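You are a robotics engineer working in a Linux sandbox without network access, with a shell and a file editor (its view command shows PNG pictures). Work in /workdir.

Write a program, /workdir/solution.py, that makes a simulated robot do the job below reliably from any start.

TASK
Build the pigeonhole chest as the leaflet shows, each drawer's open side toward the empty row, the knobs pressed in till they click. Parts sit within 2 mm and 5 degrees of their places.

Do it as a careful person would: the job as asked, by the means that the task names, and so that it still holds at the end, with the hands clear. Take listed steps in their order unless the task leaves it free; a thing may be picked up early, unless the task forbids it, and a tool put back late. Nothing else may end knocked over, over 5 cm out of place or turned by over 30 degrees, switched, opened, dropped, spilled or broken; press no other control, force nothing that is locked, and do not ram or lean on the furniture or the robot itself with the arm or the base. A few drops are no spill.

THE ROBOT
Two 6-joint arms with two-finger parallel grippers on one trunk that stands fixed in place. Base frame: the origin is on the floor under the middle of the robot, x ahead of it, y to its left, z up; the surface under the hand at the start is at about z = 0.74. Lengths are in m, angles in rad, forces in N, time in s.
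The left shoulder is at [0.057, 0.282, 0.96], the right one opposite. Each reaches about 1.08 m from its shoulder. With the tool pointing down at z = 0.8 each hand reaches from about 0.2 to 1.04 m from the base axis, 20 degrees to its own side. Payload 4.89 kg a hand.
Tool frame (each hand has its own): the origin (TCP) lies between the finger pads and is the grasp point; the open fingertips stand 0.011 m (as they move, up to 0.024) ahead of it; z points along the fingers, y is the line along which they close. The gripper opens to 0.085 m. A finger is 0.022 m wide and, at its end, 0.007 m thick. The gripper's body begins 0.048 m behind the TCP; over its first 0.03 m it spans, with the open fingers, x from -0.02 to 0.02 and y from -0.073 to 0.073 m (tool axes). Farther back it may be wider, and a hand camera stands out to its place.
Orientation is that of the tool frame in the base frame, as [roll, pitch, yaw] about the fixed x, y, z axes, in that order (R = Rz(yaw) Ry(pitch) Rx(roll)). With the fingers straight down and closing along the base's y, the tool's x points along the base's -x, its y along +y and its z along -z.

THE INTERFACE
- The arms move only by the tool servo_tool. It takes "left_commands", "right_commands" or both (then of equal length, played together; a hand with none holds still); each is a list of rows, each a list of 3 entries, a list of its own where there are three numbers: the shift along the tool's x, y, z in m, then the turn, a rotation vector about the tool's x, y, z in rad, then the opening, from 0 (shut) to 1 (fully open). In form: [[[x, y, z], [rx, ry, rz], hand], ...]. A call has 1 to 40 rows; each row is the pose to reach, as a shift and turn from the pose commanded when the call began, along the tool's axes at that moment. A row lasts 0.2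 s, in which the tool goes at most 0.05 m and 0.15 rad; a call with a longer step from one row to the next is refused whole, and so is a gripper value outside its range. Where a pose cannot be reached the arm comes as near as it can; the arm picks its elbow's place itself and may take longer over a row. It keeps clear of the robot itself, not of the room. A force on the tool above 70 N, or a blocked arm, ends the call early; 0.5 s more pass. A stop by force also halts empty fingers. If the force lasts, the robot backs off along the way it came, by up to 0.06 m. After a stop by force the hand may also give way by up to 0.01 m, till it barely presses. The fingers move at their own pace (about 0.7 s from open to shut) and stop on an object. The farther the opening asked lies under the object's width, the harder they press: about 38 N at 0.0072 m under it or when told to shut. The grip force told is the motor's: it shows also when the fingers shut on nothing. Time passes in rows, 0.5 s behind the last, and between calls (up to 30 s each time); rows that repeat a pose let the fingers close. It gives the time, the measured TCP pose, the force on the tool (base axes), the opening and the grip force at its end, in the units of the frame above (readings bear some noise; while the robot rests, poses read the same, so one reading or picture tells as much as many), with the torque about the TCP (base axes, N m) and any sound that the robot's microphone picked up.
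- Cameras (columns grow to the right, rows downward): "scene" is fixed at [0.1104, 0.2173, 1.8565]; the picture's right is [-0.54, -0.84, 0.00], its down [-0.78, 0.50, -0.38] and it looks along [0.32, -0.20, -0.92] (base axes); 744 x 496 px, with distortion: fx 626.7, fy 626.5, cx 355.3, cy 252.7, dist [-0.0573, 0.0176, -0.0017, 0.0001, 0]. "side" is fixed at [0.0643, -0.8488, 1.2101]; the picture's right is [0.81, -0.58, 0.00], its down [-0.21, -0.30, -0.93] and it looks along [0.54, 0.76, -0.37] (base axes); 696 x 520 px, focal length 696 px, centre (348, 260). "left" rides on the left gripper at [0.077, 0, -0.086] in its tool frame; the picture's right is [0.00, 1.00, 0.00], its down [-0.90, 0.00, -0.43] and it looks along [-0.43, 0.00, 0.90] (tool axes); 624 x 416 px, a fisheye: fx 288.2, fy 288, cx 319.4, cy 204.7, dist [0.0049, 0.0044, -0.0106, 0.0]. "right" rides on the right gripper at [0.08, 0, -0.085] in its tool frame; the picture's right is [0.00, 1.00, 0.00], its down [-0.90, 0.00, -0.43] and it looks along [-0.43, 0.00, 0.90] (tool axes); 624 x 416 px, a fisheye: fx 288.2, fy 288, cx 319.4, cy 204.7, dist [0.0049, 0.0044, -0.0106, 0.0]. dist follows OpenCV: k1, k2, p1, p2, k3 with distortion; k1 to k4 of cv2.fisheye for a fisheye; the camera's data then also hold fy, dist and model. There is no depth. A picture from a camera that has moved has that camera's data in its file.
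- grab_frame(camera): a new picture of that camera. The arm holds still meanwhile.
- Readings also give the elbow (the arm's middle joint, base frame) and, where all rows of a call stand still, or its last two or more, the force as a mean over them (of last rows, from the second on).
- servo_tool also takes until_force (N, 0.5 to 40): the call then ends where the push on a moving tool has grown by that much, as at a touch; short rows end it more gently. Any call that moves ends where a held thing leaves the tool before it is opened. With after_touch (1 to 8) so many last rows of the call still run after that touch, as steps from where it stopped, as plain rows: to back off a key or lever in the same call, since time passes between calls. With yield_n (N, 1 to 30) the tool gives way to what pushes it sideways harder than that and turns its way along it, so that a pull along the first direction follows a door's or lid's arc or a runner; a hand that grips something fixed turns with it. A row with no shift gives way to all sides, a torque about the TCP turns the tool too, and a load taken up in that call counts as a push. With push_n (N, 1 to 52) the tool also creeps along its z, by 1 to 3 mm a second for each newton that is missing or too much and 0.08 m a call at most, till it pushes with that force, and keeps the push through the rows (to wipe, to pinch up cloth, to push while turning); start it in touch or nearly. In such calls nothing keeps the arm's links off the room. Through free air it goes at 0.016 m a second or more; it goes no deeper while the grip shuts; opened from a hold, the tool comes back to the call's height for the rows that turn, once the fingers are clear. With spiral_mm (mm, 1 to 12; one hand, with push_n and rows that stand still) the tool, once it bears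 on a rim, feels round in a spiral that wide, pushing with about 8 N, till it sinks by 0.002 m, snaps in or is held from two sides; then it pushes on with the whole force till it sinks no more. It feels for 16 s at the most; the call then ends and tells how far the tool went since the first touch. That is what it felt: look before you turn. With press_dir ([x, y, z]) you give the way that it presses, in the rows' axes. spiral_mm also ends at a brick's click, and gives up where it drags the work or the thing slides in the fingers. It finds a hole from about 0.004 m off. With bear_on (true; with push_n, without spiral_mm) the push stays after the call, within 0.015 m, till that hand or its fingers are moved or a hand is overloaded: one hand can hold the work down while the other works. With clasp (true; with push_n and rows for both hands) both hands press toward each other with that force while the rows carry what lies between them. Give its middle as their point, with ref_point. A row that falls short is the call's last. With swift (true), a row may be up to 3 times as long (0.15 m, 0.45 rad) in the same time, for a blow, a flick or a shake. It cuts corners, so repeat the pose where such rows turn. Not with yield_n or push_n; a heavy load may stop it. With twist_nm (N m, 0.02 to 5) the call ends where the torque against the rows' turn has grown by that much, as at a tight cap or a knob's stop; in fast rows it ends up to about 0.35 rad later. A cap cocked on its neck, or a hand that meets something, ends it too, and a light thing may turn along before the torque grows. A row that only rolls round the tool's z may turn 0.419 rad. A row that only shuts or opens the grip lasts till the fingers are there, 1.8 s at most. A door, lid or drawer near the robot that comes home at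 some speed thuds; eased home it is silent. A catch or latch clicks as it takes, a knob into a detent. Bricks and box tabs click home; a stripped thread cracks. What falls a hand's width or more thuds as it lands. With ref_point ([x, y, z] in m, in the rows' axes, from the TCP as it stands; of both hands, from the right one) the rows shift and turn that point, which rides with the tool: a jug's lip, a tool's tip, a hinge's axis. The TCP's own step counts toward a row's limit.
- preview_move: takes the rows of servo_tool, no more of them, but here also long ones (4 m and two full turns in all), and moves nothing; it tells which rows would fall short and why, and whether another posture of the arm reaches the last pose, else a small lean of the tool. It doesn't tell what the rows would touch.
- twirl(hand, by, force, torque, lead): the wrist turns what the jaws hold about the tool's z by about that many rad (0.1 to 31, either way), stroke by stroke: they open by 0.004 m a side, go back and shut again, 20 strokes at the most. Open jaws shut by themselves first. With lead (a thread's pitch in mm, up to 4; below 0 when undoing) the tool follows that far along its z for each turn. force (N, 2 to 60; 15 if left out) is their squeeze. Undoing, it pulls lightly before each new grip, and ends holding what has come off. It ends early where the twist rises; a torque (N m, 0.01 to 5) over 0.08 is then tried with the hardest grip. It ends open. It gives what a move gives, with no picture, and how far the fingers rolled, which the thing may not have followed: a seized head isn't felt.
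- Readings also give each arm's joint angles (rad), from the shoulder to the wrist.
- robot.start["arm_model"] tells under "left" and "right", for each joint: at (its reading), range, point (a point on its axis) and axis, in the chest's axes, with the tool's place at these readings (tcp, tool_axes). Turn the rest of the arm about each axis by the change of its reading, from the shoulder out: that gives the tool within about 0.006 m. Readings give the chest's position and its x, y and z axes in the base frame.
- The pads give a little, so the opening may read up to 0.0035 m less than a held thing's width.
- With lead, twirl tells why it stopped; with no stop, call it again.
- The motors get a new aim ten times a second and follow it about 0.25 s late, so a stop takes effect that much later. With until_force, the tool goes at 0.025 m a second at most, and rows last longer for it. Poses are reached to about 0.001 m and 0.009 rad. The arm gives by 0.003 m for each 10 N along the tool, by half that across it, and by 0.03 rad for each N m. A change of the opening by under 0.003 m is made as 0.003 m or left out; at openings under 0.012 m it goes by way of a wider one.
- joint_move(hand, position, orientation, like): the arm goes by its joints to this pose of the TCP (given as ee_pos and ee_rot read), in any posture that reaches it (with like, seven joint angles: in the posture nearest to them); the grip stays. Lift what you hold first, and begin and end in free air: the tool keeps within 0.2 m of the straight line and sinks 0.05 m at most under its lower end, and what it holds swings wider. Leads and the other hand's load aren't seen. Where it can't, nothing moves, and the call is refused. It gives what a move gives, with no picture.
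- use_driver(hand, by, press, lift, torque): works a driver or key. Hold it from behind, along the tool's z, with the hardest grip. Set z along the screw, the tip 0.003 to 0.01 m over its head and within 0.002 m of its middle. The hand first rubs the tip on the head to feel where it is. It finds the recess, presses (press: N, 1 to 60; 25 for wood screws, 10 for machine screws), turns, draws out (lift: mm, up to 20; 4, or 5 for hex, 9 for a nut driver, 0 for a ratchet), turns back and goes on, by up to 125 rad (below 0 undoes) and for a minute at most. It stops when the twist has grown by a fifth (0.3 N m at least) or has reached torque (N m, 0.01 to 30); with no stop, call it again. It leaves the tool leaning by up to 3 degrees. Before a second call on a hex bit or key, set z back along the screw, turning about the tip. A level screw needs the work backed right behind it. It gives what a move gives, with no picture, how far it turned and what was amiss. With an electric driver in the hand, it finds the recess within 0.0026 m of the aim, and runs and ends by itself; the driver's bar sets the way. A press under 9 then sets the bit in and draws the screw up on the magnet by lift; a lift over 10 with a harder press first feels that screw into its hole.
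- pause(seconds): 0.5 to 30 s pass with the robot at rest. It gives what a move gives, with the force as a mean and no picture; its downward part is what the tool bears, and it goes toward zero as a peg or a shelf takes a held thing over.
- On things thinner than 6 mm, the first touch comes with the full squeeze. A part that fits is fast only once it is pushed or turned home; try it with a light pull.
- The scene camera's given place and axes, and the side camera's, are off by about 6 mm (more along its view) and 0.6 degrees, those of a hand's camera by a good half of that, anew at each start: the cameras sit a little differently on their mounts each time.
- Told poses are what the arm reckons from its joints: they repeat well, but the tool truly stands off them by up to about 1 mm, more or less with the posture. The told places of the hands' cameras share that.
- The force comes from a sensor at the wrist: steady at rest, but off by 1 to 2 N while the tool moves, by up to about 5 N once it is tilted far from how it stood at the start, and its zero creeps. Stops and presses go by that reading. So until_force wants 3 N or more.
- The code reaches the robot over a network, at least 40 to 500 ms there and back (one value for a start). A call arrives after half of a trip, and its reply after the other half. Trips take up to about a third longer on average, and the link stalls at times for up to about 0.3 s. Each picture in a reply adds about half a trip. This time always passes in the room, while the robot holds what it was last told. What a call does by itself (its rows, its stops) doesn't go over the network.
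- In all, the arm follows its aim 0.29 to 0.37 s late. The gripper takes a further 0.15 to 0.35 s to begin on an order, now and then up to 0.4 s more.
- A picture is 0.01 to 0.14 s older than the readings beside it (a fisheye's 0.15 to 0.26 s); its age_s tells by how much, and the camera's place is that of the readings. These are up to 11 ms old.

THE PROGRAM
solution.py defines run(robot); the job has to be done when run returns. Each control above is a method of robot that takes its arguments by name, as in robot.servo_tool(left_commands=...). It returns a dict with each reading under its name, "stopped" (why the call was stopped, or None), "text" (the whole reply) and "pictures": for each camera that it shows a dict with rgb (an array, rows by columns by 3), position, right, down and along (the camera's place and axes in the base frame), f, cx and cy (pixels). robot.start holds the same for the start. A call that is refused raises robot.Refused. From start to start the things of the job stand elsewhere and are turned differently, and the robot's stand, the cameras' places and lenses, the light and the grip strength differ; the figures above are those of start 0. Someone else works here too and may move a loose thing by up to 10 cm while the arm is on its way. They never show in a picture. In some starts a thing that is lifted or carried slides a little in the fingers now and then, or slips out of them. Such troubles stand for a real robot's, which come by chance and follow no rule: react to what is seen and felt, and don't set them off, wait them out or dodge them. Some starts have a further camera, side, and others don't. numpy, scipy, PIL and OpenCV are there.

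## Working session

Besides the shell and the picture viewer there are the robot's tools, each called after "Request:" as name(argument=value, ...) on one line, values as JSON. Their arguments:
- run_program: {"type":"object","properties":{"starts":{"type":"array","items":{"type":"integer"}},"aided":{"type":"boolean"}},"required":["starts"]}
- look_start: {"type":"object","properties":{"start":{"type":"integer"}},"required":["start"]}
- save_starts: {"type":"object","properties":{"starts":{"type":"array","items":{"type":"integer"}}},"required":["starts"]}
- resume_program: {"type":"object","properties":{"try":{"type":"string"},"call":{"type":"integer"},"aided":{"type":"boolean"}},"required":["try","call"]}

Start 0 reads:
time_s: 0.0
left_ee_pos: [0.5842, 0.2737, 1.101]
left_ee_rot: [-3.141, 0.0, -3.14]
left_wrist_force: [0.0, 0.0, 0.0]
left_torque: [0.0, 0.0, 0.0]
left_grip_width: 0.0851
left_gripper_force: 0.0
left_joint angles: [0.023, 0.089, 0.0, 1.585, 1.674, 1.571, 0.024]
left_elbow: [0.0981, 0.412, 1.383]
right_ee_pos: [0.5694, -0.1739, 1.0123]
right_ee_rot: [3.14, -0.002, -3.142]
right_wrist_force: [0.0, 0.0, 0.0]
right_torque: [0.0, 0.0, 0.0]
right_grip_width: 0.0851
right_gripper_force: 0.0
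right_joint angles: [0.209, 0.185, 0.0, 1.707, 1.89, 1.569, 0.209]
right_elbow: [0.135, -0.3971, 1.378]
chest position: [-0.0001, -0.0, 0.9599]
chest axes: [[1.0, 0.0004, 0.0], [-0.0004, 1.0, 0.0], [0.0, 0.0, 1.0]]
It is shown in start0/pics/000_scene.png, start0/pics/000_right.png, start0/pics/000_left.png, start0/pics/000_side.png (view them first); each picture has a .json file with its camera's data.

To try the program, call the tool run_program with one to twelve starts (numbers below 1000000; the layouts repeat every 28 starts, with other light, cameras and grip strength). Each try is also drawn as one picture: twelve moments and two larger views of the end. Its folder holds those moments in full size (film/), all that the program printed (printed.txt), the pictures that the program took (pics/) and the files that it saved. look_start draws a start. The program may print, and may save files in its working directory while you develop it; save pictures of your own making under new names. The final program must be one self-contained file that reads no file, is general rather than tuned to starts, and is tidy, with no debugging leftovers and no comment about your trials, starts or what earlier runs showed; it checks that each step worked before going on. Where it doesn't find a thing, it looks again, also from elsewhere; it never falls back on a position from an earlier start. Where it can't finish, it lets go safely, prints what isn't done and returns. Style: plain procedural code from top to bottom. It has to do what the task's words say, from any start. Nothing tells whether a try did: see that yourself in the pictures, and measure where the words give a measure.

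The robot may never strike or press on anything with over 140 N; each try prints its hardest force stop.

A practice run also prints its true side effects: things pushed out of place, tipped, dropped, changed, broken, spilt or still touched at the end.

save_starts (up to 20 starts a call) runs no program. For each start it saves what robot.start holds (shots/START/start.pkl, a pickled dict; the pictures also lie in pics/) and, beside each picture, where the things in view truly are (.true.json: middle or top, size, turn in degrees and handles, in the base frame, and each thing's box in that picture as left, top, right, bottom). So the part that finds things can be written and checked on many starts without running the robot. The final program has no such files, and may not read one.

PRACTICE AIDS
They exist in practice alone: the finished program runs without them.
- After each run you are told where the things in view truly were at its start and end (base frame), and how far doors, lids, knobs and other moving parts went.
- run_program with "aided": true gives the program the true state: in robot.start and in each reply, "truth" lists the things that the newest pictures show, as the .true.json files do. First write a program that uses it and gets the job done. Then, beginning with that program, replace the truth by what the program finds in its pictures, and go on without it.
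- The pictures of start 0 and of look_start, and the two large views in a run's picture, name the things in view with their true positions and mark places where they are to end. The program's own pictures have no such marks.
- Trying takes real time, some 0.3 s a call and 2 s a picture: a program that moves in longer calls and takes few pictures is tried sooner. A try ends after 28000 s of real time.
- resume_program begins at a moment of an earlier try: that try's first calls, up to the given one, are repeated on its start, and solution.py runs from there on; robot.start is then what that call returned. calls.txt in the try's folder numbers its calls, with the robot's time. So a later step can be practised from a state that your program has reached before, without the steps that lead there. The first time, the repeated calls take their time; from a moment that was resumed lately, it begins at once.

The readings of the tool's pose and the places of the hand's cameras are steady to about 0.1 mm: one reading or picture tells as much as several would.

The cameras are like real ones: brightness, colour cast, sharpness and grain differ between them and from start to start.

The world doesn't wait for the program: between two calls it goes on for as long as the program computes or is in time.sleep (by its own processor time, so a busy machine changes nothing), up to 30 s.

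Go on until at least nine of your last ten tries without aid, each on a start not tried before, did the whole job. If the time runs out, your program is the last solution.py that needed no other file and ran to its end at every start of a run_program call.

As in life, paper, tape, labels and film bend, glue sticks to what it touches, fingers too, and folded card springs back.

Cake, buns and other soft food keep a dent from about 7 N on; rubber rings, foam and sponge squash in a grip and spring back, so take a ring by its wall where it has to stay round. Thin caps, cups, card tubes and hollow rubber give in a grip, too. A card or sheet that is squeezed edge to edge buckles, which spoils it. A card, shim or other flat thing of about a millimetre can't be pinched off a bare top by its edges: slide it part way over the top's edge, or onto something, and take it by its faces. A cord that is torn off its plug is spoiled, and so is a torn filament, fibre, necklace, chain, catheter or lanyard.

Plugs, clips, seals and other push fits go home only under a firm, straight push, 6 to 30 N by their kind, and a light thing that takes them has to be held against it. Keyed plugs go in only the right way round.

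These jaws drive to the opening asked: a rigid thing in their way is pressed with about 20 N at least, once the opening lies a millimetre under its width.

```bash
cd /workdir; ls -laR . | head -50; cat start0/pics/*.json | head -150; python3 -c "import cv2, scipy, numpy; print(cv2.__version__, scipy.__version__, numpy.__version__)"; nproc; free -g
```

```text
.:
total 16
drwxr-xr-x  4 agent agent 4096 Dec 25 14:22 .
drwxr-xr-x 22 root  root  4096 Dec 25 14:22 ..
drwxr-xr-x  2 agent agent 4096 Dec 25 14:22 pics
drwxr-xr-x  3 agent agent 4096 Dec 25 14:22 start0

./pics:
total 8
drwxr-xr-x 2 agent agent 4096 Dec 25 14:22 .
drwxr-xr-x 4 agent agent 4096 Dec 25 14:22 ..

./start0:
total 12
drwxr-xr-x 3 agent agent 4096 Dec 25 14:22 .
drwxr-xr-x 4 agent agent 4096 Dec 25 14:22 ..
drwxr-xr-x 2 agent agent 4096 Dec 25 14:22 pics

./start0/pics:
total 2004
drwxr-xr-x 2 agent agent   4096 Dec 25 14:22 .
drwxr-xr-x 3 agent agent   4096 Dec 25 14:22 ..
-rw-r--r-- 1 agent agent    268 Jan  1  1970 000_left.json
-rw-r--r-- 1 agent agent 373150 Jan  1  1970 000_left.png
-rw-r--r-- 1 agent agent    268 Jan  1  1970 000_right.json
-rw-r--r-- 1 agent agent 375603 Jan  1  1970 000_right.png
-rw-r--r-- 1 agent agent    278 Jan  1  1970 000_scene.json
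-rw-r--r-- 1 agent agent 619201 Jan  1  1970 000_scene.png
-rw-r--r-- 1 agent agent    197 Jan  1  1970 000_side.json
-rw-r--r-- 1 agent agent 650139 Jan  1  1970 000_side.png
{"position": [0.5072, 0.2737, 1.1872], "right": [-0.0015, 1.0, 0.0002], "down": [0.9029, 0.0013, 0.4298], "along": [0.4298, 0.0009, -0.9029], "f": 288.2, "cx": 319.4, "cy": 204.7, "fy": 288.0, "dist": [0.0049, 0.0044, -0.0106, 0.0], "model": "fisheye", "age_s": 0.176}{"position": [0.4897, -0.1738, 1.0961], "right": [-0.0004, 1.0, 0.0017], "down": [0.9033, -0.0004, 0.429], "along": [0.429, 0.0017, -0.9033], "f": 288.2, "cx": 319.4, "cy": 204.7, "fy": 288.0, "dist": [0.0049, 0.0044, -0.0106, 0.0], "model": "fisheye", "age_s": 0.207}{"position": [0.1104, 0.2173, 1.8565], "right": [-0.5377, -0.8431, 0.0], "down": [-0.7797, 0.4973, -0.3805], "along": [0.3208, -0.2046, -0.9248], "f": 626.7, "cx": 355.3, "cy": 252.7, "fy": 626.5, "dist": [-0.0573, 0.0176, -0.0017, 0.0001, 0], "model": "radial", "age_s": 0.037}{"position": [0.0643, -0.8488, 1.2101], "right": [0.8136, -0.5815, 0.0], "down": [-0.2131, -0.2982, -0.9304], "along": [0.541, 0.757, -0.3666], "f": 695.5, "cx": 348.0, "cy": 260.0, "age_s": 0.048}4.12.0 1.16.1 2.3.5
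2
               total        used        free      shared  buff/cache   available
Mem:               3           0           3           0           0           3
Swap:              0           0           0
```

View /workdir/start0/pics/000_scene.png

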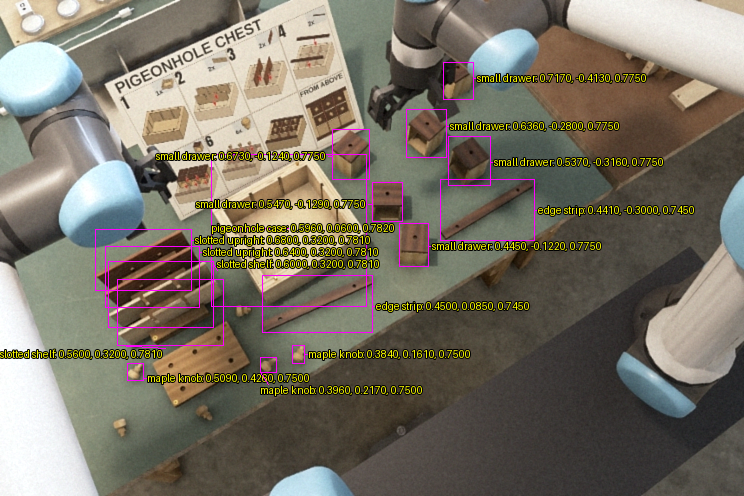

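View /workdir/start0/pics/000_right.png

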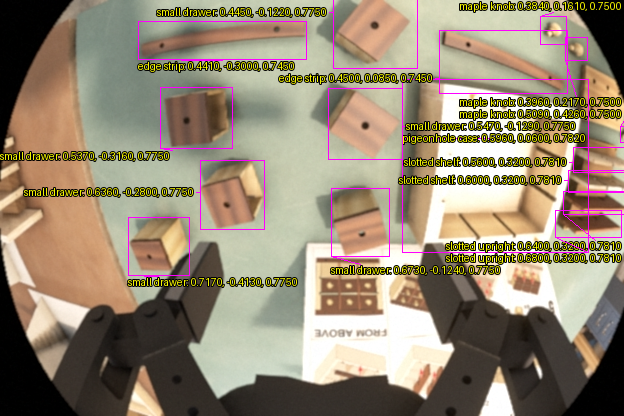

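View /workdir/start0/pics/000_left.png

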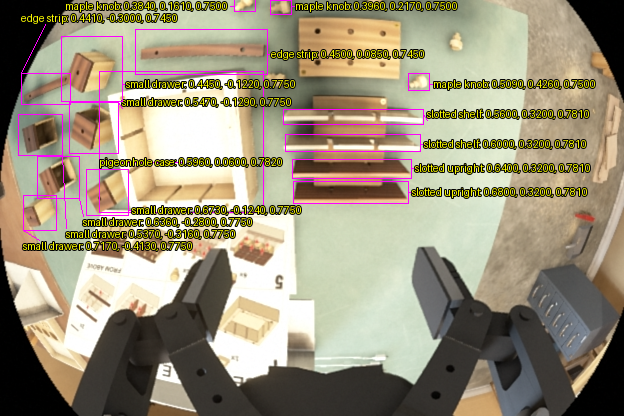

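View /workdir/start0/pics/000_side.png

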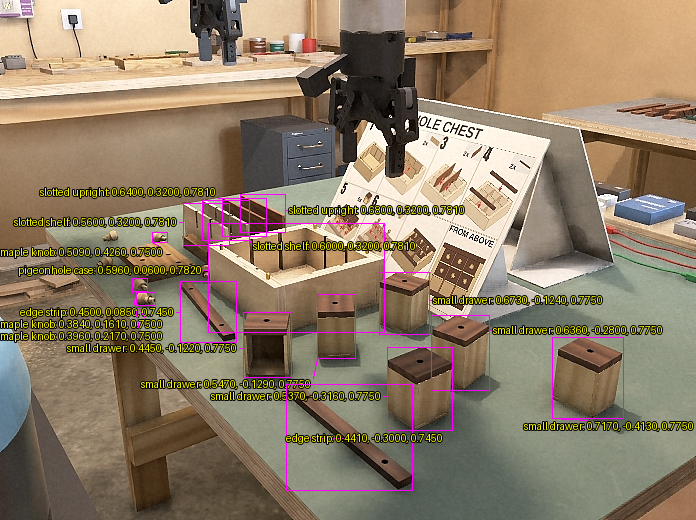

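Request:
save_starts(starts=[0,1,2,3,4,5,6,7,8,9,10,11,12,13])

```text
shots/0: start.pkl, pics/000_scene.true.json, pics/000_right.true.json, pics/000_left.true.json, pics/000_side.true.json
shots/1: start.pkl, pics/000_scene.true.json, pics/000_right.true.json, pics/000_left.true.json, pics/000_side.true.json
shots/2: start.pkl, pics/000_scene.true.json, pics/000_right.true.json, pics/000_left.true.json, pics/000_side.true.json
shots/3: start.pkl, pics/000_scene.true.json, pics/000_right.true.json, pics/000_left.true.json, pics/000_side.true.json
shots/4: start.pkl, pics/000_scene.true.json, pics/000_right.true.json, pics/000_left.true.json, pics/000_side.true.json
shots/5: start.pkl, pics/000_scene.true.json, pics/000_right.true.json, pics/000_left.true.json, pics/000_side.true.json
shots/6: start.pkl, pics/000_scene.true.json, pics/000_right.true.json, pics/000_left.true.json, pics/000_side.true.json
shots/7: start.pkl, pics/000_scene.true.json, pics/000_right.true.json, pics/000_left.true.json, pics/000_side.true.json
shots/8: start.pkl, pics/000_scene.true.json, pics/000_right.true.json, pics/000_left.true.json, pics/000_side.true.json
shots/9: start.pkl, pics/000_scene.true.json, pics/000_right.true.json, pics/000_left.true.json, pics/000_side.true.json
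shots/10: start.pkl, pics/000_scene.true.json, pics/000_right.true.json, pics/000_left.true.json, pics/000_side.true.json
shots/11: start.pkl, pics/000_scene.true.json, pics/000_right.true.json, pics/000_left.true.json, pics/000_side.true.json
shots/12: start.pkl, pics/000_scene.true.json, pics/000_right.true.json, pics/000_left.true.json, pics/000_side.true.json
shots/13: start.pkl, pics/000_scene.true.json, pics/000_right.true.json, pics/000_left.true.json, pics/000_side.true.json
```

Request:
save_starts(starts=[14,15,16,17,18,19])

```text
shots/14: start.pkl, pics/000_scene.true.json, pics/000_right.true.json, pics/000_left.true.json, pics/000_side.true.json
shots/15: start.pkl, pics/000_scene.true.json, pics/000_right.true.json, pics/000_left.true.json, pics/000_side.true.json
shots/16: start.pkl, pics/000_scene.true.json, pics/000_right.true.json, pics/000_left.true.json, pics/000_side.true.json
shots/17: start.pkl, pics/000_scene.true.json, pics/000_right.true.json, pics/000_left.true.json, pics/000_side.true.json
shots/18: start.pkl, pics/000_scene.true.json, pics/000_right.true.json, pics/000_left.true.json, pics/000_side.true.json
shots/19: start.pkl, pics/000_scene.true.json, pics/000_right.true.json, pics/000_left.true.json, pics/000_side.true.json
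```

```bash
cd /workdir; ls -R shots/0; for c in scene right left side; do cat shots/0/pics/000_$c.true.json; echo; echo; done; python3 -c "
import pickle
s=pickle.load(open('shots/0/start.pkl','rb'))
for k,v in s.items():
    if k=='pictures':
        for c,p in v.items(): print(c,{a:(b if a!='rgb' else b.shape) for a,b in p.items()})
    else: print(k,v)
"
```

```text
shots/0:
pics
start.pkl

shots/0/pics:
000_left.json
000_left.png
000_left.true.json
000_right.json
000_right.png
000_right.true.json
000_scene.json
000_scene.png
000_scene.true.json
000_side.json
000_side.png
000_side.true.json
{"time_s": 0.0, "things": [{"name": "pigeonhole case", "centre": [0.596, 0.06, 0.782], "size": [0.216, 0.198, 0.085], "yaw": -89.0, "tilt": 0, "foot_top_z": [0.74, 0.825], "box": [211, 154, 366, 306]}, {"name": "slotted shelf", "centre": [0.56, 0.32, 0.781], "size": [0.188, 0.006, 0.07], "yaw": -90.0, "tilt": 0, "foot_top_z": [0.746, 0.816], "box": [117, 279, 223, 345]}, {"name": "slotted shelf", "centre": [0.6, 0.32, 0.781], "size": [0.188, 0.006, 0.07], "yaw": -90.0, "tilt": 0, "foot_top_z": [0.746, 0.816], "box": [108, 261, 213, 327]}, {"name": "slotted upright", "centre": [0.64, 0.32, 0.781], "size": [0.17, 0.006, 0.07], "yaw": -90.0, "tilt": 0, "foot_top_z": [0.746, 0.816], "box": [105, 246, 199, 307]}, {"name": "slotted upright", "centre": [0.68, 0.32, 0.781], "size": [0.17, 0.006, 0.07], "yaw": -90.0, "tilt": 0, "foot_top_z": [0.746, 0.816], "box": [95, 229, 191, 290]}, {"name": "small drawer", "centre": [0.636, -0.28, 0.775], "size": [0.055, 0.049, 0.07], "yaw": -167.0, "tilt": 0, "foot_top_z": [0.74, 0.81], "box": [406, 109, 446, 157]}, {"name": "small drawer", "centre": [0.547, -0.129, 0.775], "size": [0.055, 0.049, 0.07], "yaw": -122.0, "tilt": 0, "foot_top_z": [0.74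, 0.81], "box": [372, 182, 402, 221]}, {"name": "small drawer", "centre": [0.445, -0.122, 0.775], "size": [0.055, 0.049, 0.07], "yaw": -35.0, "tilt": 0, "foot_top_z": [0.74, 0.81], "box": [399, 223, 428, 266]}, {"name": "small drawer", "centre": [0.673, -0.124, 0.775], "size": [0.055, 0.049, 0.07], "yaw": 108.0, "tilt": 0, "foot_top_z": [0.74, 0.81], "box": [332, 129, 369, 179]}, {"name": "small drawer", "centre": [0.537, -0.316, 0.775], "size": [0.055, 0.049, 0.07], "yaw": -178.0, "tilt": 0, "foot_top_z": [0.74, 0.81], "box": [448, 136, 490, 185]}, {"name": "small drawer", "centre": [0.717, -0.413, 0.775], "size": [0.055, 0.049, 0.07], "yaw": 95.0, "tilt": 0, "foot_top_z": [0.74, 0.81], "box": [443, 62, 473, 99]}, {"name": "edge strip", "centre": [0.45, 0.085, 0.745], "size": [0.216, 0.018, 0.01], "yaw": -96.0, "tilt": 0, "foot_top_z": [0.74, 0.75], "box": [262, 275, 372, 332]}, {"name": "edge strip", "centre": [0.441, -0.3, 0.745], "size": [0.216, 0.018, 0.01], "yaw": -89.0, "tilt": 0, "foot_top_z": [0.74, 0.75], "box": [440, 179, 534, 240]}, {"name": "maple knob", "centre": [0.384, 0.161, 0.75], "size": [0.02, 0.02, 0.029], "yaw": -52.0, "tilt": 90, "foot_top_z": [0.74, 0.76], "box": [292, 345, 304, 363]}, {"name": "maple knob", "centre": [0.509, 0.426, 0.75], "size": [0.02, 0.02, 0.029], "yaw": -63.0, "tilt": 90, "foot_top_z": [0.74, 0.76], "box": [127, 363, 143, 380]}, {"name": "maple knob", "centre": [0.396, 0.217, 0.75], "size": [0.02, 0.02, 0.029], "yaw": -83.0, "tilt": 90, "foot_top_z": [0.74, 0.76], "box": [260, 357, 276, 372]}]}

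{"time_s": 0.0, "things": [{"name": "pigeonhole case", "centre": [0.596, 0.06, 0.782], "size": [0.216, 0.198, 0.085], "yaw": -89.0, "tilt": 0, "foot_top_z": [0.74, 0.825], "box": [402, 79, 588, 252]}, {"name": "slotted shelf", "centre": [0.56, 0.32, 0.781], "size": [0.188, 0.006, 0.07], "yaw": -90.0, "tilt": 0, "foot_top_z": [0.746, 0.816], "box": [573, 147, 641, 172]}, {"name": "slotted shelf", "centre": [0.6, 0.32, 0.781], "size": [0.188, 0.006, 0.07], "yaw": -90.0, "tilt": 0, "foot_top_z": [0.746, 0.816], "box": [568, 170, 635, 192]}, {"name": "slotted upright", "centre": [0.64, 0.32, 0.781], "size": [0.17, 0.006, 0.07], "yaw": -90.0, "tilt": 0, "foot_top_z": [0.746, 0.816], "box": [563, 191, 627, 214]}, {"name": "slotted upright", "centre": [0.68, 0.32, 0.781], "size": [0.17, 0.006, 0.07], "yaw": -90.0, "tilt": 0, "foot_top_z": [0.746, 0.816], "box": [555, 210, 621, 237]}, {"name": "small drawer", "centre": [0.636, -0.28, 0.775], "size": [0.055, 0.049, 0.07], "yaw": -167.0, "tilt": 0, "foot_top_z": [0.74, 0.81], "box": [200, 160, 264, 229]}, {"name": "small drawer", "centre": [0.547, -0.129, 0.775], "size": [0.055, 0.049, 0.07], "yaw": -122.0, "tilt": 0, "foot_top_z": [0.74, 0.81], "box": [328, 88, 402, 159]}, {"name": "small drawer", "centre": [0.445, -0.122, 0.775], "size": [0.055, 0.049, 0.07], "yaw": -35.0, "tilt": 0, "foot_top_z": [0.74, 0.81], "box": [333, -11, 417, 68]}, {"name": "small drawer", "centre": [0.673, -0.124, 0.775], "size": [0.055, 0.049, 0.07], "yaw": 108.0, "tilt": 0, "foot_top_z": [0.74, 0.81], "box": [331, 188, 389, 256]}, {"name": "small drawer", "centre": [0.537, -0.316, 0.775], "size": [0.055, 0.049, 0.07], "yaw": -178.0, "tilt": 0, "foot_top_z": [0.74, 0.81], "box": [160, 87, 232, 148]}, {"name": "small drawer", "centre": [0.717, -0.413, 0.775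], "size": [0.055, 0.049, 0.07], "yaw": 95.0, "tilt": 0, "foot_top_z": [0.74, 0.81], "box": [128, 217, 189, 275]}, {"name": "edge strip", "centre": [0.45, 0.085, 0.745], "size": [0.216, 0.018, 0.01], "yaw": -96.0, "tilt": 0, "foot_top_z": [0.74, 0.75], "box": [439, 30, 567, 93]}, {"name": "edge strip", "centre": [0.441, -0.3, 0.745], "size": [0.216, 0.018, 0.01], "yaw": -89.0, "tilt": 0, "foot_top_z": [0.74, 0.75], "box": [138, 21, 306, 59]}, {"name": "maple knob", "centre": [0.384, 0.161, 0.75], "size": [0.02, 0.02, 0.029], "yaw": -52.0, "tilt": 90, "foot_top_z": [0.74, 0.76], "box": [540, 16, 566, 44]}, {"name": "maple knob", "centre": [0.509, 0.426, 0.75], "size": [0.02, 0.02, 0.029], "yaw": -63.0, "tilt": 90, "foot_top_z": [0.74, 0.76], "box": [620, 126, 632, 142]}, {"name": "maple knob", "centre": [0.396, 0.217, 0.75], "size": [0.02, 0.02, 0.029], "yaw": -83.0, "tilt": 90, "foot_top_z": [0.74, 0.76], "box": [565, 37, 587, 60]}]}

{"time_s": 0.0, "things": [{"name": "pigeonhole case", "centre": [0.596, 0.06, 0.782], "size": [0.216, 0.198, 0.085], "yaw": -89.0, "tilt": 0, "foot_top_z": [0.74, 0.825], "box": [99, 71, 263, 212]}, {"name": "slotted shelf", "centre": [0.56, 0.32, 0.781], "size": [0.188, 0.006, 0.07], "yaw": -90.0, "tilt": 0, "foot_top_z": [0.746, 0.816], "box": [283, 109, 423, 124]}, {"name": "slotted shelf", "centre": [0.6, 0.32, 0.781], "size": [0.188, 0.006, 0.07], "yaw": -90.0, "tilt": 0, "foot_top_z": [0.746, 0.816], "box": [285, 134, 420, 151]}, {"name": "slotted upright", "centre": [0.64, 0.32, 0.781], "size": [0.17, 0.006, 0.07], "yaw": -90.0, "tilt": 0, "foot_top_z": [0.746, 0.816], "box": [292, 159, 411, 178]}, {"name": "slotted upright", "centre": [0.68, 0.32, 0.781], "size": [0.17, 0.006, 0.07], "yaw": -90.0, "tilt": 0, "foot_top_z": [0.746, 0.816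], "box": [293, 181, 408, 203]}, {"name": "small drawer", "centre": [0.636, -0.28, 0.775], "size": [0.055, 0.049, 0.07], "yaw": -167.0, "tilt": 0, "foot_top_z": [0.74, 0.81], "box": [37, 156, 79, 198]}, {"name": "small drawer", "centre": [0.547, -0.129, 0.775], "size": [0.055, 0.049, 0.07], "yaw": -122.0, "tilt": 0, "foot_top_z": [0.74, 0.81], "box": [69, 102, 118, 153]}, {"name": "small drawer", "centre": [0.445, -0.122, 0.775], "size": [0.055, 0.049, 0.07], "yaw": -35.0, "tilt": 0, "foot_top_z": [0.74, 0.81], "box": [61, 36, 122, 101]}, {"name": "small drawer", "centre": [0.673, -0.124, 0.775], "size": [0.055, 0.049, 0.07], "yaw": 108.0, "tilt": 0, "foot_top_z": [0.74, 0.81], "box": [86, 169, 128, 215]}, {"name": "small drawer", "centre": [0.537, -0.316, 0.775], "size": [0.055, 0.049, 0.07], "yaw": -178.0, "tilt": 0, "foot_top_z": [0.74, 0.81], "box": [18, 114, 62, 155]}, {"name": "small drawer", "centre": [0.717, -0.413, 0.775], "size": [0.055, 0.049, 0.07], "yaw": 95.0, "tilt": 0, "foot_top_z": [0.74, 0.81], "box": [23, 195, 56, 230]}, {"name": "edge strip", "centre": [0.45, 0.085, 0.745], "size": [0.216, 0.018, 0.01], "yaw": -96.0, "tilt": 0, "foot_top_z": [0.74, 0.75], "box": [135, 29, 267, 74]}, {"name": "edge strip", "centre": [0.441, -0.3, 0.745], "size": [0.216, 0.018, 0.01], "yaw": -89.0, "tilt": 0, "foot_top_z": [0.74, 0.75], "box": [21, 73, 70, 104]}, {"name": "maple knob", "centre": [0.384, 0.161, 0.75], "size": [0.02, 0.02, 0.029], "yaw": -52.0, "tilt": 90, "foot_top_z": [0.74, 0.76], "box": [234, -7, 255, 11]}, {"name": "maple knob", "centre": [0.509, 0.426, 0.75], "size": [0.02, 0.02, 0.029], "yaw": -63.0, "tilt": 90, "foot_top_z": [0.74, 0.76], "box": [408, 73, 429, 90]}, {"name": "maple knob", "centre": [0.396, 0.217, 0.75], "size": [0.02, 0.02, 0.029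], "yaw": -83.0, "tilt": 90, "foot_top_z": [0.74, 0.76], "box": [270, 0, 291, 14]}]}

{"time_s": 0.0, "things": [{"name": "pigeonhole case", "centre": [0.596, 0.06, 0.782], "size": [0.216, 0.198, 0.085], "yaw": -89.0, "tilt": 0, "foot_top_z": [0.74, 0.825], "box": [208, 223, 384, 332]}, {"name": "slotted shelf", "centre": [0.56, 0.32, 0.781], "size": [0.188, 0.006, 0.07], "yaw": -90.0, "tilt": 0, "foot_top_z": [0.746, 0.816], "box": [183, 203, 229, 245]}, {"name": "slotted shelf", "centre": [0.6, 0.32, 0.781], "size": [0.188, 0.006, 0.07], "yaw": -90.0, "tilt": 0, "foot_top_z": [0.746, 0.816], "box": [202, 200, 249, 240]}, {"name": "slotted upright", "centre": [0.64, 0.32, 0.781], "size": [0.17, 0.006, 0.07], "yaw": -90.0, "tilt": 0, "foot_top_z": [0.746, 0.816], "box": [222, 198, 266, 236]}, {"name": "slotted upright", "centre": [0.68, 0.32, 0.781], "size": [0.17, 0.006, 0.07], "yaw": -90.0, "tilt": 0, "foot_top_z": [0.746, 0.816], "box": [240, 194, 285, 232]}, {"name": "small drawer", "centre": [0.636, -0.28, 0.775], "size": [0.055, 0.049, 0.07], "yaw": -167.0, "tilt": 0, "foot_top_z": [0.74, 0.81], "box": [431, 315, 489, 390]}, {"name": "small drawer", "centre": [0.547, -0.129, 0.775], "size": [0.055, 0.049, 0.07], "yaw": -122.0, "tilt": 0, "foot_top_z": [0.74, 0.81], "box": [317, 294, 355, 358]}, {"name": "small drawer", "centre": [0.445, -0.122, 0.775], "size": [0.055, 0.049, 0.07], "yaw": -35.0, "tilt": 0, "foot_top_z": [0.74, 0.81], "box": [243, 312, 291, 377]}, {"name": "small drawer", "centre": [0.673, -0.124, 0.775], "size": [0.055, 0.049, 0.07], "yaw": 108.0, "tilt": 0, "foot_top_z": [0.74, 0.81], "box": [379, 272, 429, 334]}, {"name": "small drawer", "centre": [0.537, -0.316, 0.775], "size": [0.055, 0.049, 0.07], "yaw": -178.0, "tilt": 0, "foot_top_z": [0.74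, 0.81], "box": [387, 347, 452, 430]}, {"name": "small drawer", "centre": [0.717, -0.413, 0.775], "size": [0.055, 0.049, 0.07], "yaw": 95.0, "tilt": 0, "foot_top_z": [0.74, 0.81], "box": [552, 337, 623, 418]}, {"name": "edge strip", "centre": [0.45, 0.085, 0.745], "size": [0.216, 0.018, 0.01], "yaw": -96.0, "tilt": 0, "foot_top_z": [0.74, 0.75], "box": [180, 281, 236, 342]}, {"name": "edge strip", "centre": [0.441, -0.3, 0.745], "size": [0.216, 0.018, 0.01], "yaw": -89.0, "tilt": 0, "foot_top_z": [0.74, 0.75], "box": [286, 384, 412, 490]}, {"name": "maple knob", "centre": [0.384, 0.161, 0.75], "size": [0.02, 0.02, 0.029], "yaw": -52.0, "tilt": 90, "foot_top_z": [0.74, 0.76], "box": [136, 292, 155, 305]}, {"name": "maple knob", "centre": [0.509, 0.426, 0.75], "size": [0.02, 0.02, 0.029], "yaw": -63.0, "tilt": 90, "foot_top_z": [0.74, 0.76], "box": [152, 232, 167, 242]}, {"name": "maple knob", "centre": [0.396, 0.217, 0.75], "size": [0.02, 0.02, 0.029], "yaw": -83.0, "tilt": 90, "foot_top_z": [0.74, 0.76], "box": [132, 278, 147, 291]}]}

stopped None
text time_s: 0.0
left_ee_pos: [0.5842, 0.2737, 1.101]
left_ee_rot: [-3.141, 0.0, -3.14]
left_wrist_force: [0.0, 0.0, 0.0]
left_torque: [0.0, 0.0, 0.0]
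left_grip_width: 0.0851
left_gripper_force: 0.0
left_joint angles: [0.023, 0.089, 0.0, 1.585, 1.674, 1.571, 0.024]
left_elbow: [0.0981, 0.412, 1.383]
right_ee_pos: [0.5694, -0.1739, 1.0123]
right_ee_rot: [3.14, -0.002, -3.142]
right_wrist_force: [0.0, 0.0, 0.0]
right_torque: [0.0, 0.0, 0.0]
right_grip_width: 0.0851
right_gripper_force: 0.0
right_joint angles: [0.209, 0.185, 0.0, 1.707, 1.89, 1.569, 0.209]
right_elbow: [0.135, -0.3971, 1.378]
chest position: [-0.0001, -0.0, 0.9599]
chest axes: [[1.0, 0.0004, 0.0], [-0.0004, 1.0, 0.0], [0.0, 0.0, 1.0]]
time_s 0.0
left_ee_pos [0.5842, 0.2737, 1.101]
left_ee_rot [-3.141, 0.0, -3.14]
left_wrist_force [0.0, 0.0, 0.0]
left_torque [0.0, 0.0, 0.0]
left_grip_width 0.0851
left_gripper_force 0.0
left_joint angles [0.023, 0.089, 0.0, 1.585, 1.674, 1.571, 0.024]
left_elbow [0.0981, 0.412, 1.383]
right_ee_pos [0.5694, -0.1739, 1.0123]
right_ee_rot [3.14, -0.002, -3.142]
right_wrist_force [0.0, 0.0, 0.0]
right_torque [0.0, 0.0, 0.0]
right_grip_width 0.0851
right_gripper_force 0.0
right_joint angles [0.209, 0.185, 0.0, 1.707, 1.89, 1.569, 0.209]
right_elbow [0.135, -0.3971, 1.378]
chest position [-0.0001, -0.0, 0.9599]
chest axes [[1.0, 0.0004, 0.0], [-0.0004, 1.0, 0.0], [0.0, 0.0, 1.0]]
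scene {'position': array([0.1104, 0.2173, 1.8565]), 'right': array([-0.5377, -0.8431,  0.    ]), 'down': array([-0.7797,  0.4973, -0.3805]), 'along': array([ 0.3208, -0.2046, -0.9248]), 'f': 626.7, 'cx': 355.3, 'cy': 252.7, 'fy': 626.5, 'dist': array([-0.0573,  0.0176, -0.0017,  0.0001,  0.    ]), 'model': 'radial', 'age_s': 0.037, 'rgb': (496, 744, 3)}
right {'position': array([ 0.4897, -0.1738,  1.0961]), 'right': array([-4.0e-04,  1.0e+00,  1.7e-03]), 'down': array([ 9.033e-01, -4.000e-04,  4.290e-01]), 'along': array([ 0.429 ,  0.0017, -0.9033]), 'f': 288.2, 'cx': 319.4, 'cy': 204.7, 'fy': 288.0, 'dist': array([ 0.0049,  0.0044, -0.0106,  0.    ]), 'model': 'fisheye', 'age_s': 0.207, 'rgb': (416, 624, 3)}
left {'position': array([0.5072, 0.2737, 1.1872]), 'right': array([-1.5e-03,  1.0e+00,  2.0e-04]), 'down': array([0.9029, 0.0013, 0.4298]), 'along': array([ 4.298e-01,  9.000e-04, -9.029e-01]), 'f': 288.2, 'cx': 319.4, 'cy': 204.7, 'fy': 288.0, 'dist': array([ 0.0049,  0.0044, -0.0106,  0.    ]), 'model': 'fisheye', 'age_s': 0.176, 'rgb': (416, 624, 3)}
side {'position': array([ 0.0643, -0.8488,  1.2101]), 'right': array([ 0.8136, -0.5815,  0.    ]), 'down': array([-0.2131, -0.2982, -0.9304]), 'along': array([ 0.541 ,  0.757 , -0.3666]), 'f': 695.5, 'cx': 348.0, 'cy': 260.0, 'age_s': 0.048, 'rgb': (520, 696, 3)}
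arm_model {'left': {'at': [0.02339, 0.08919, 0.0, 1.58441, 1.6736, 1.57045, 0.02426], 'range': [[-2.96706, 2.96706], [-1.65806, 1.95477], [0.0, 0.0], [0.03491, 2.86234], [-1.15192, 4.76475], [-2.96706, 2.96706], [-3.05433, 3.05433]], 'point': [[0.06, 0.42, 0.0], [0.0568, 0.282, 0.0], [0.0568, 0.282, 0.0], [0.0977, 0.4121, 0.4233], [0.4875, 0.403, 0.3831], [0.4846, 0.276, 0.3831], [0.5845, 0.2736, 0.2831]], 'axis': [[0.0, 0.0, -1.0], [0.0235, 0.9997, 0.0], [0.0, 0.0, 0.0], [0.0235, 0.9997, 0.0], [-0.0235, -0.9997, 0.0], [0.9997, -0.0235, 0.0], [0.0, 0.0004, 1.0]], 'slides': [False, False, False, False, False, False, False], 'tcp': [0.5845, 0.2735, 0.141], 'tool_axes': [[-1.0, -0.0009, 0.0], [-0.0009, 1.0, -0.0004], [0.0, -0.0004, -1.0]]}, 'right': {'at': [0.20979, 0.18431, 0.0, 1.70746, 1.89072, 1.5694, 0.21031], 'range': [[-2.96706, 2.96706], [-1.65806, 1.95477], [0.0, 0.0], [0.03491, 2.86234], [-1.15192, 4.76475], [-2.96706, 2.96706], [-3.05433, 3.05433]], 'point': [[0.06, -0.42, 0.0], [0.0313, -0.285, 0.0], [0.0313, -0.285, 0.0], [0.1347, -0.3969, 0.4178], [0.4985, -0.3194, 0.2942], [0.4721, -0.1952, 0.2942], [0.5698, -0.1743, 0.1941]], 'axis': [[0.0, 0.0, 1.0], [-0.2083, 0.9781, 0.0], [0.0, 0.0, 0.0], [-0.2083, 0.9781, 0.0], [0.2083, -0.9781, 0.0], [-0.9781, -0.2083, 0.001], [-0.0013, 0.0011, -1.0]], 'slides': [False, False, False, False, False, False, False], 'tcp': [0.5696, -0.1741, 0.052], 'tool_axes': [[-1.0, 0.0004, 0.0013], [0.0004, 1.0, 0.0011], [-0.0013, 0.0011, -1.0]]}}
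```

```bash
cd /workdir; mkdir -p v; cat > crop.py <<'E'
import sys,cv2
f=sys.argv[1]; x0,y0,x1,y1=map(int,sys.argv[2:6]); s=float(sys.argv[6]); o=sys.argv[7] if len(sys.argv)>7 else 'v/c.png'
im=cv2.imread(f)[y0:y1,x0:x1]
cv2.imwrite(o,cv2.resize(im,None,fx=s,fy=s,interpolation=cv2.INTER_CUBIC))
E
python3 crop.py shots/0/pics/000_scene.png 70 0 420 450 3 v/a.png
python3 crop.py shots/0/pics/000_side.png 80 80 640 500 2.5 v/b.png
python3 crop.py shots/0/pics/000_left.png 0 0 624 416 2.2 v/c.png

```

```text
(no output)
```

View /workdir/v/a.png

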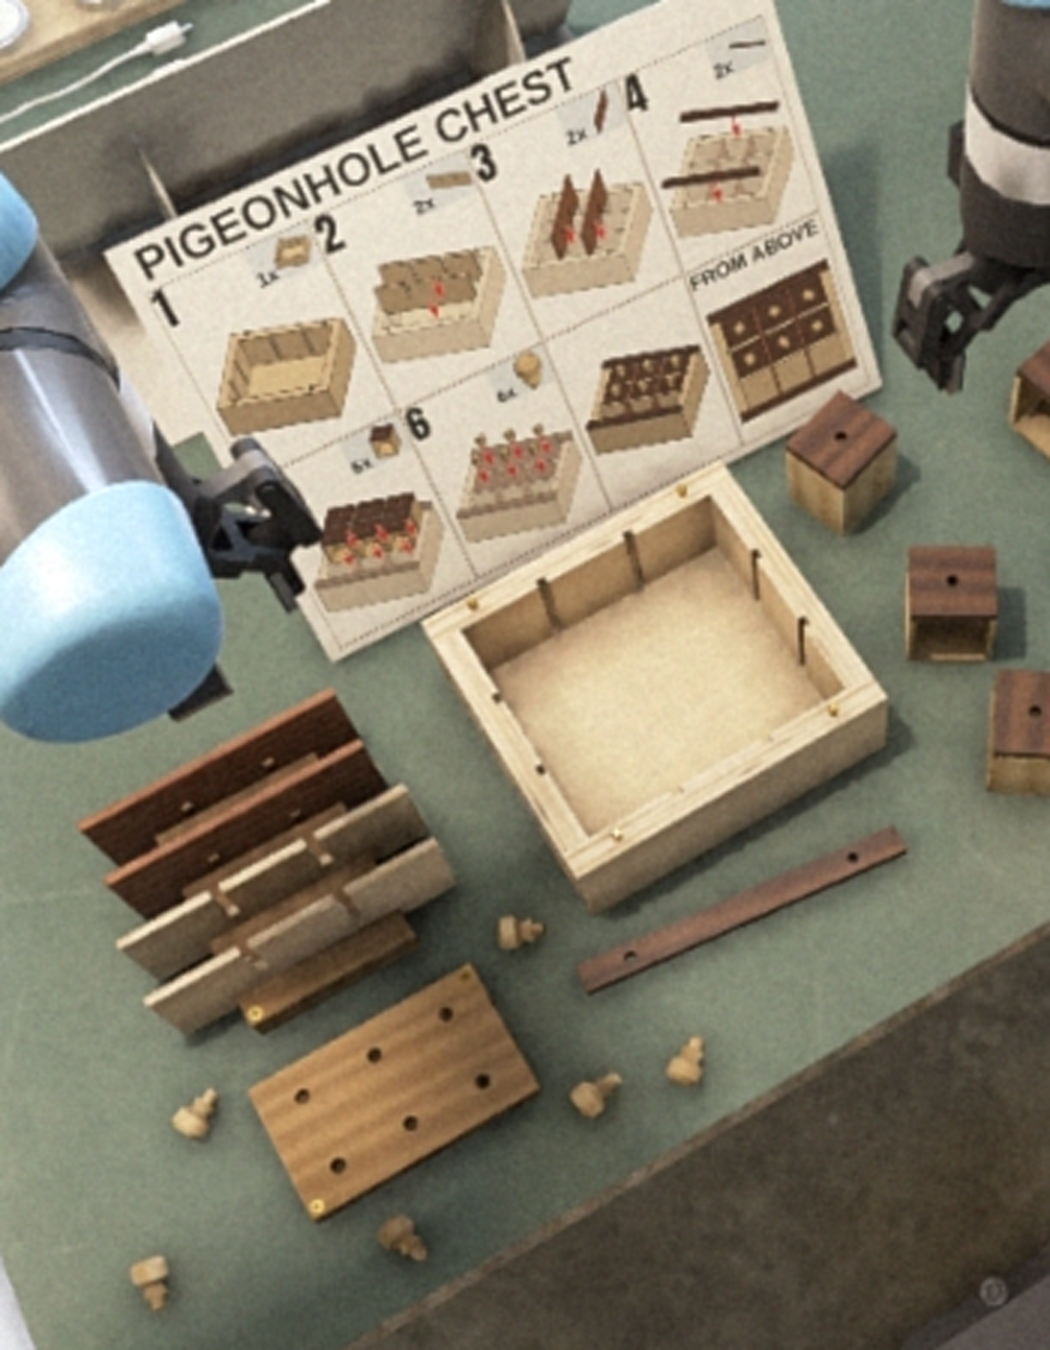

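View /workdir/v/b.png

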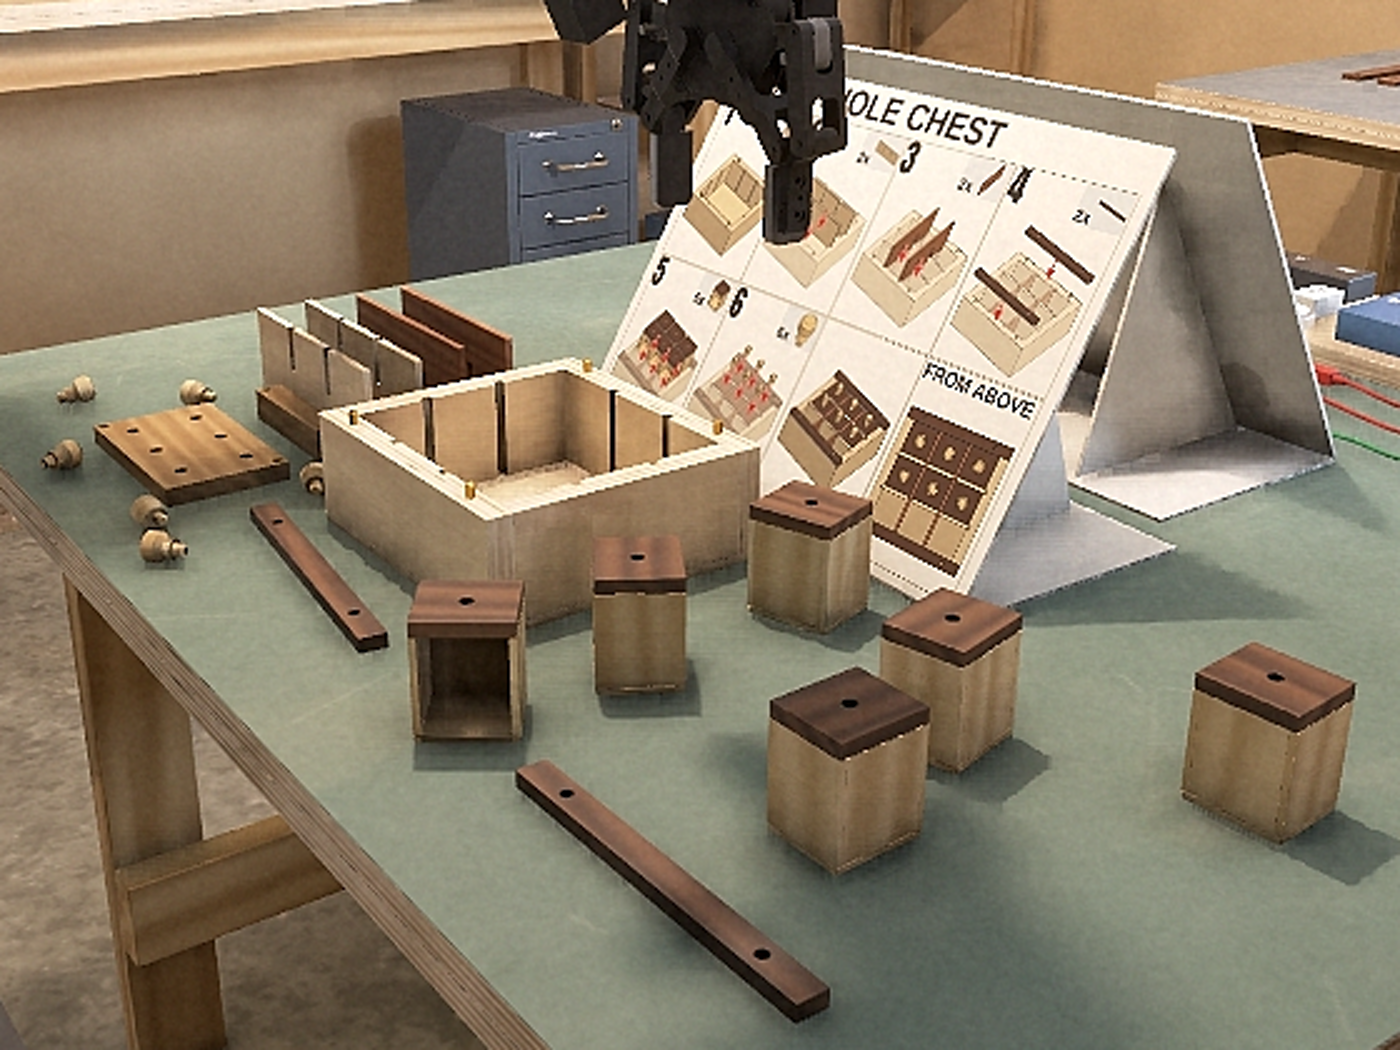

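View /workdir/v/c.png

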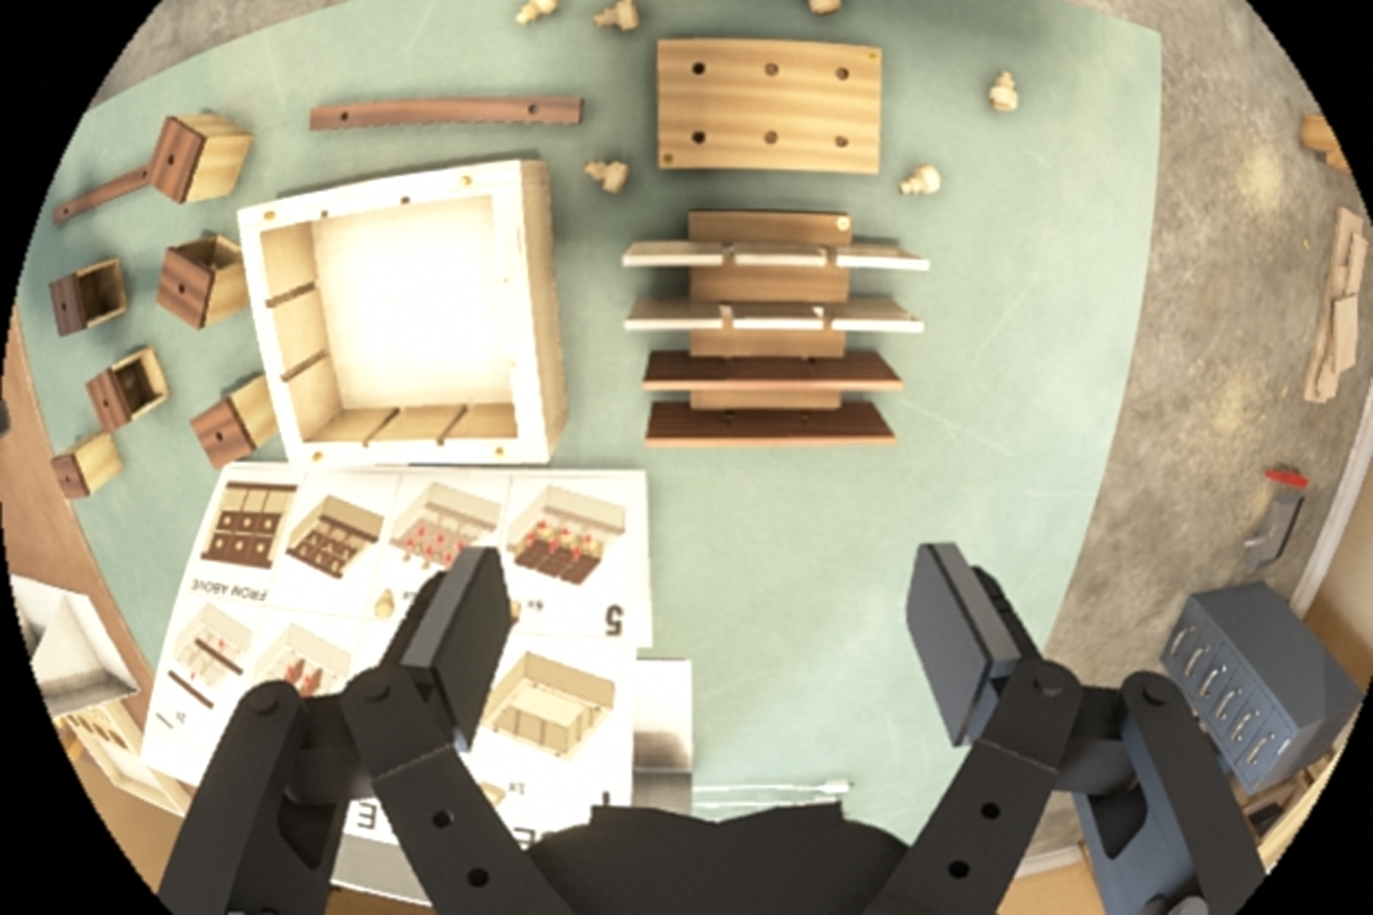

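```bash
cd /workdir; python3 - <<'E'
import cv2, numpy as np
for k in range(5):
    ims=[cv2.imread(f'shots/{i}/pics/000_scene.png') for i in range(4*k,4*k+4)]
    H=max(i.shape[0] for i in ims); W=max(i.shape[1] for i in ims)
    print([i.shape for i in ims])
    ims=[cv2.copyMakeBorder(i,0,H-i.shape[0],0,W-i.shape[1],cv2.BORDER_CONSTANT) for i in ims]
    cv2.imwrite(f'v/m{k}.png',np.vstack([np.hstack(ims[:2]),np.hstack(ims[2:])]))
E
ls shots/*/pics | grep -c side.png
```

```text
[(496, 744, 3), (496, 744, 3), (496, 744, 3), (496, 744, 3)]
[(496, 744, 3), (496, 744, 3), (496, 744, 3), (496, 744, 3)]
[(496, 744, 3), (496, 744, 3), (496, 744, 3), (496, 744, 3)]
[(496, 744, 3), (496, 744, 3), (496, 744, 3), (496, 744, 3)]
[(496, 744, 3), (496, 744, 3), (496, 744, 3), (496, 744, 3)]
20
```

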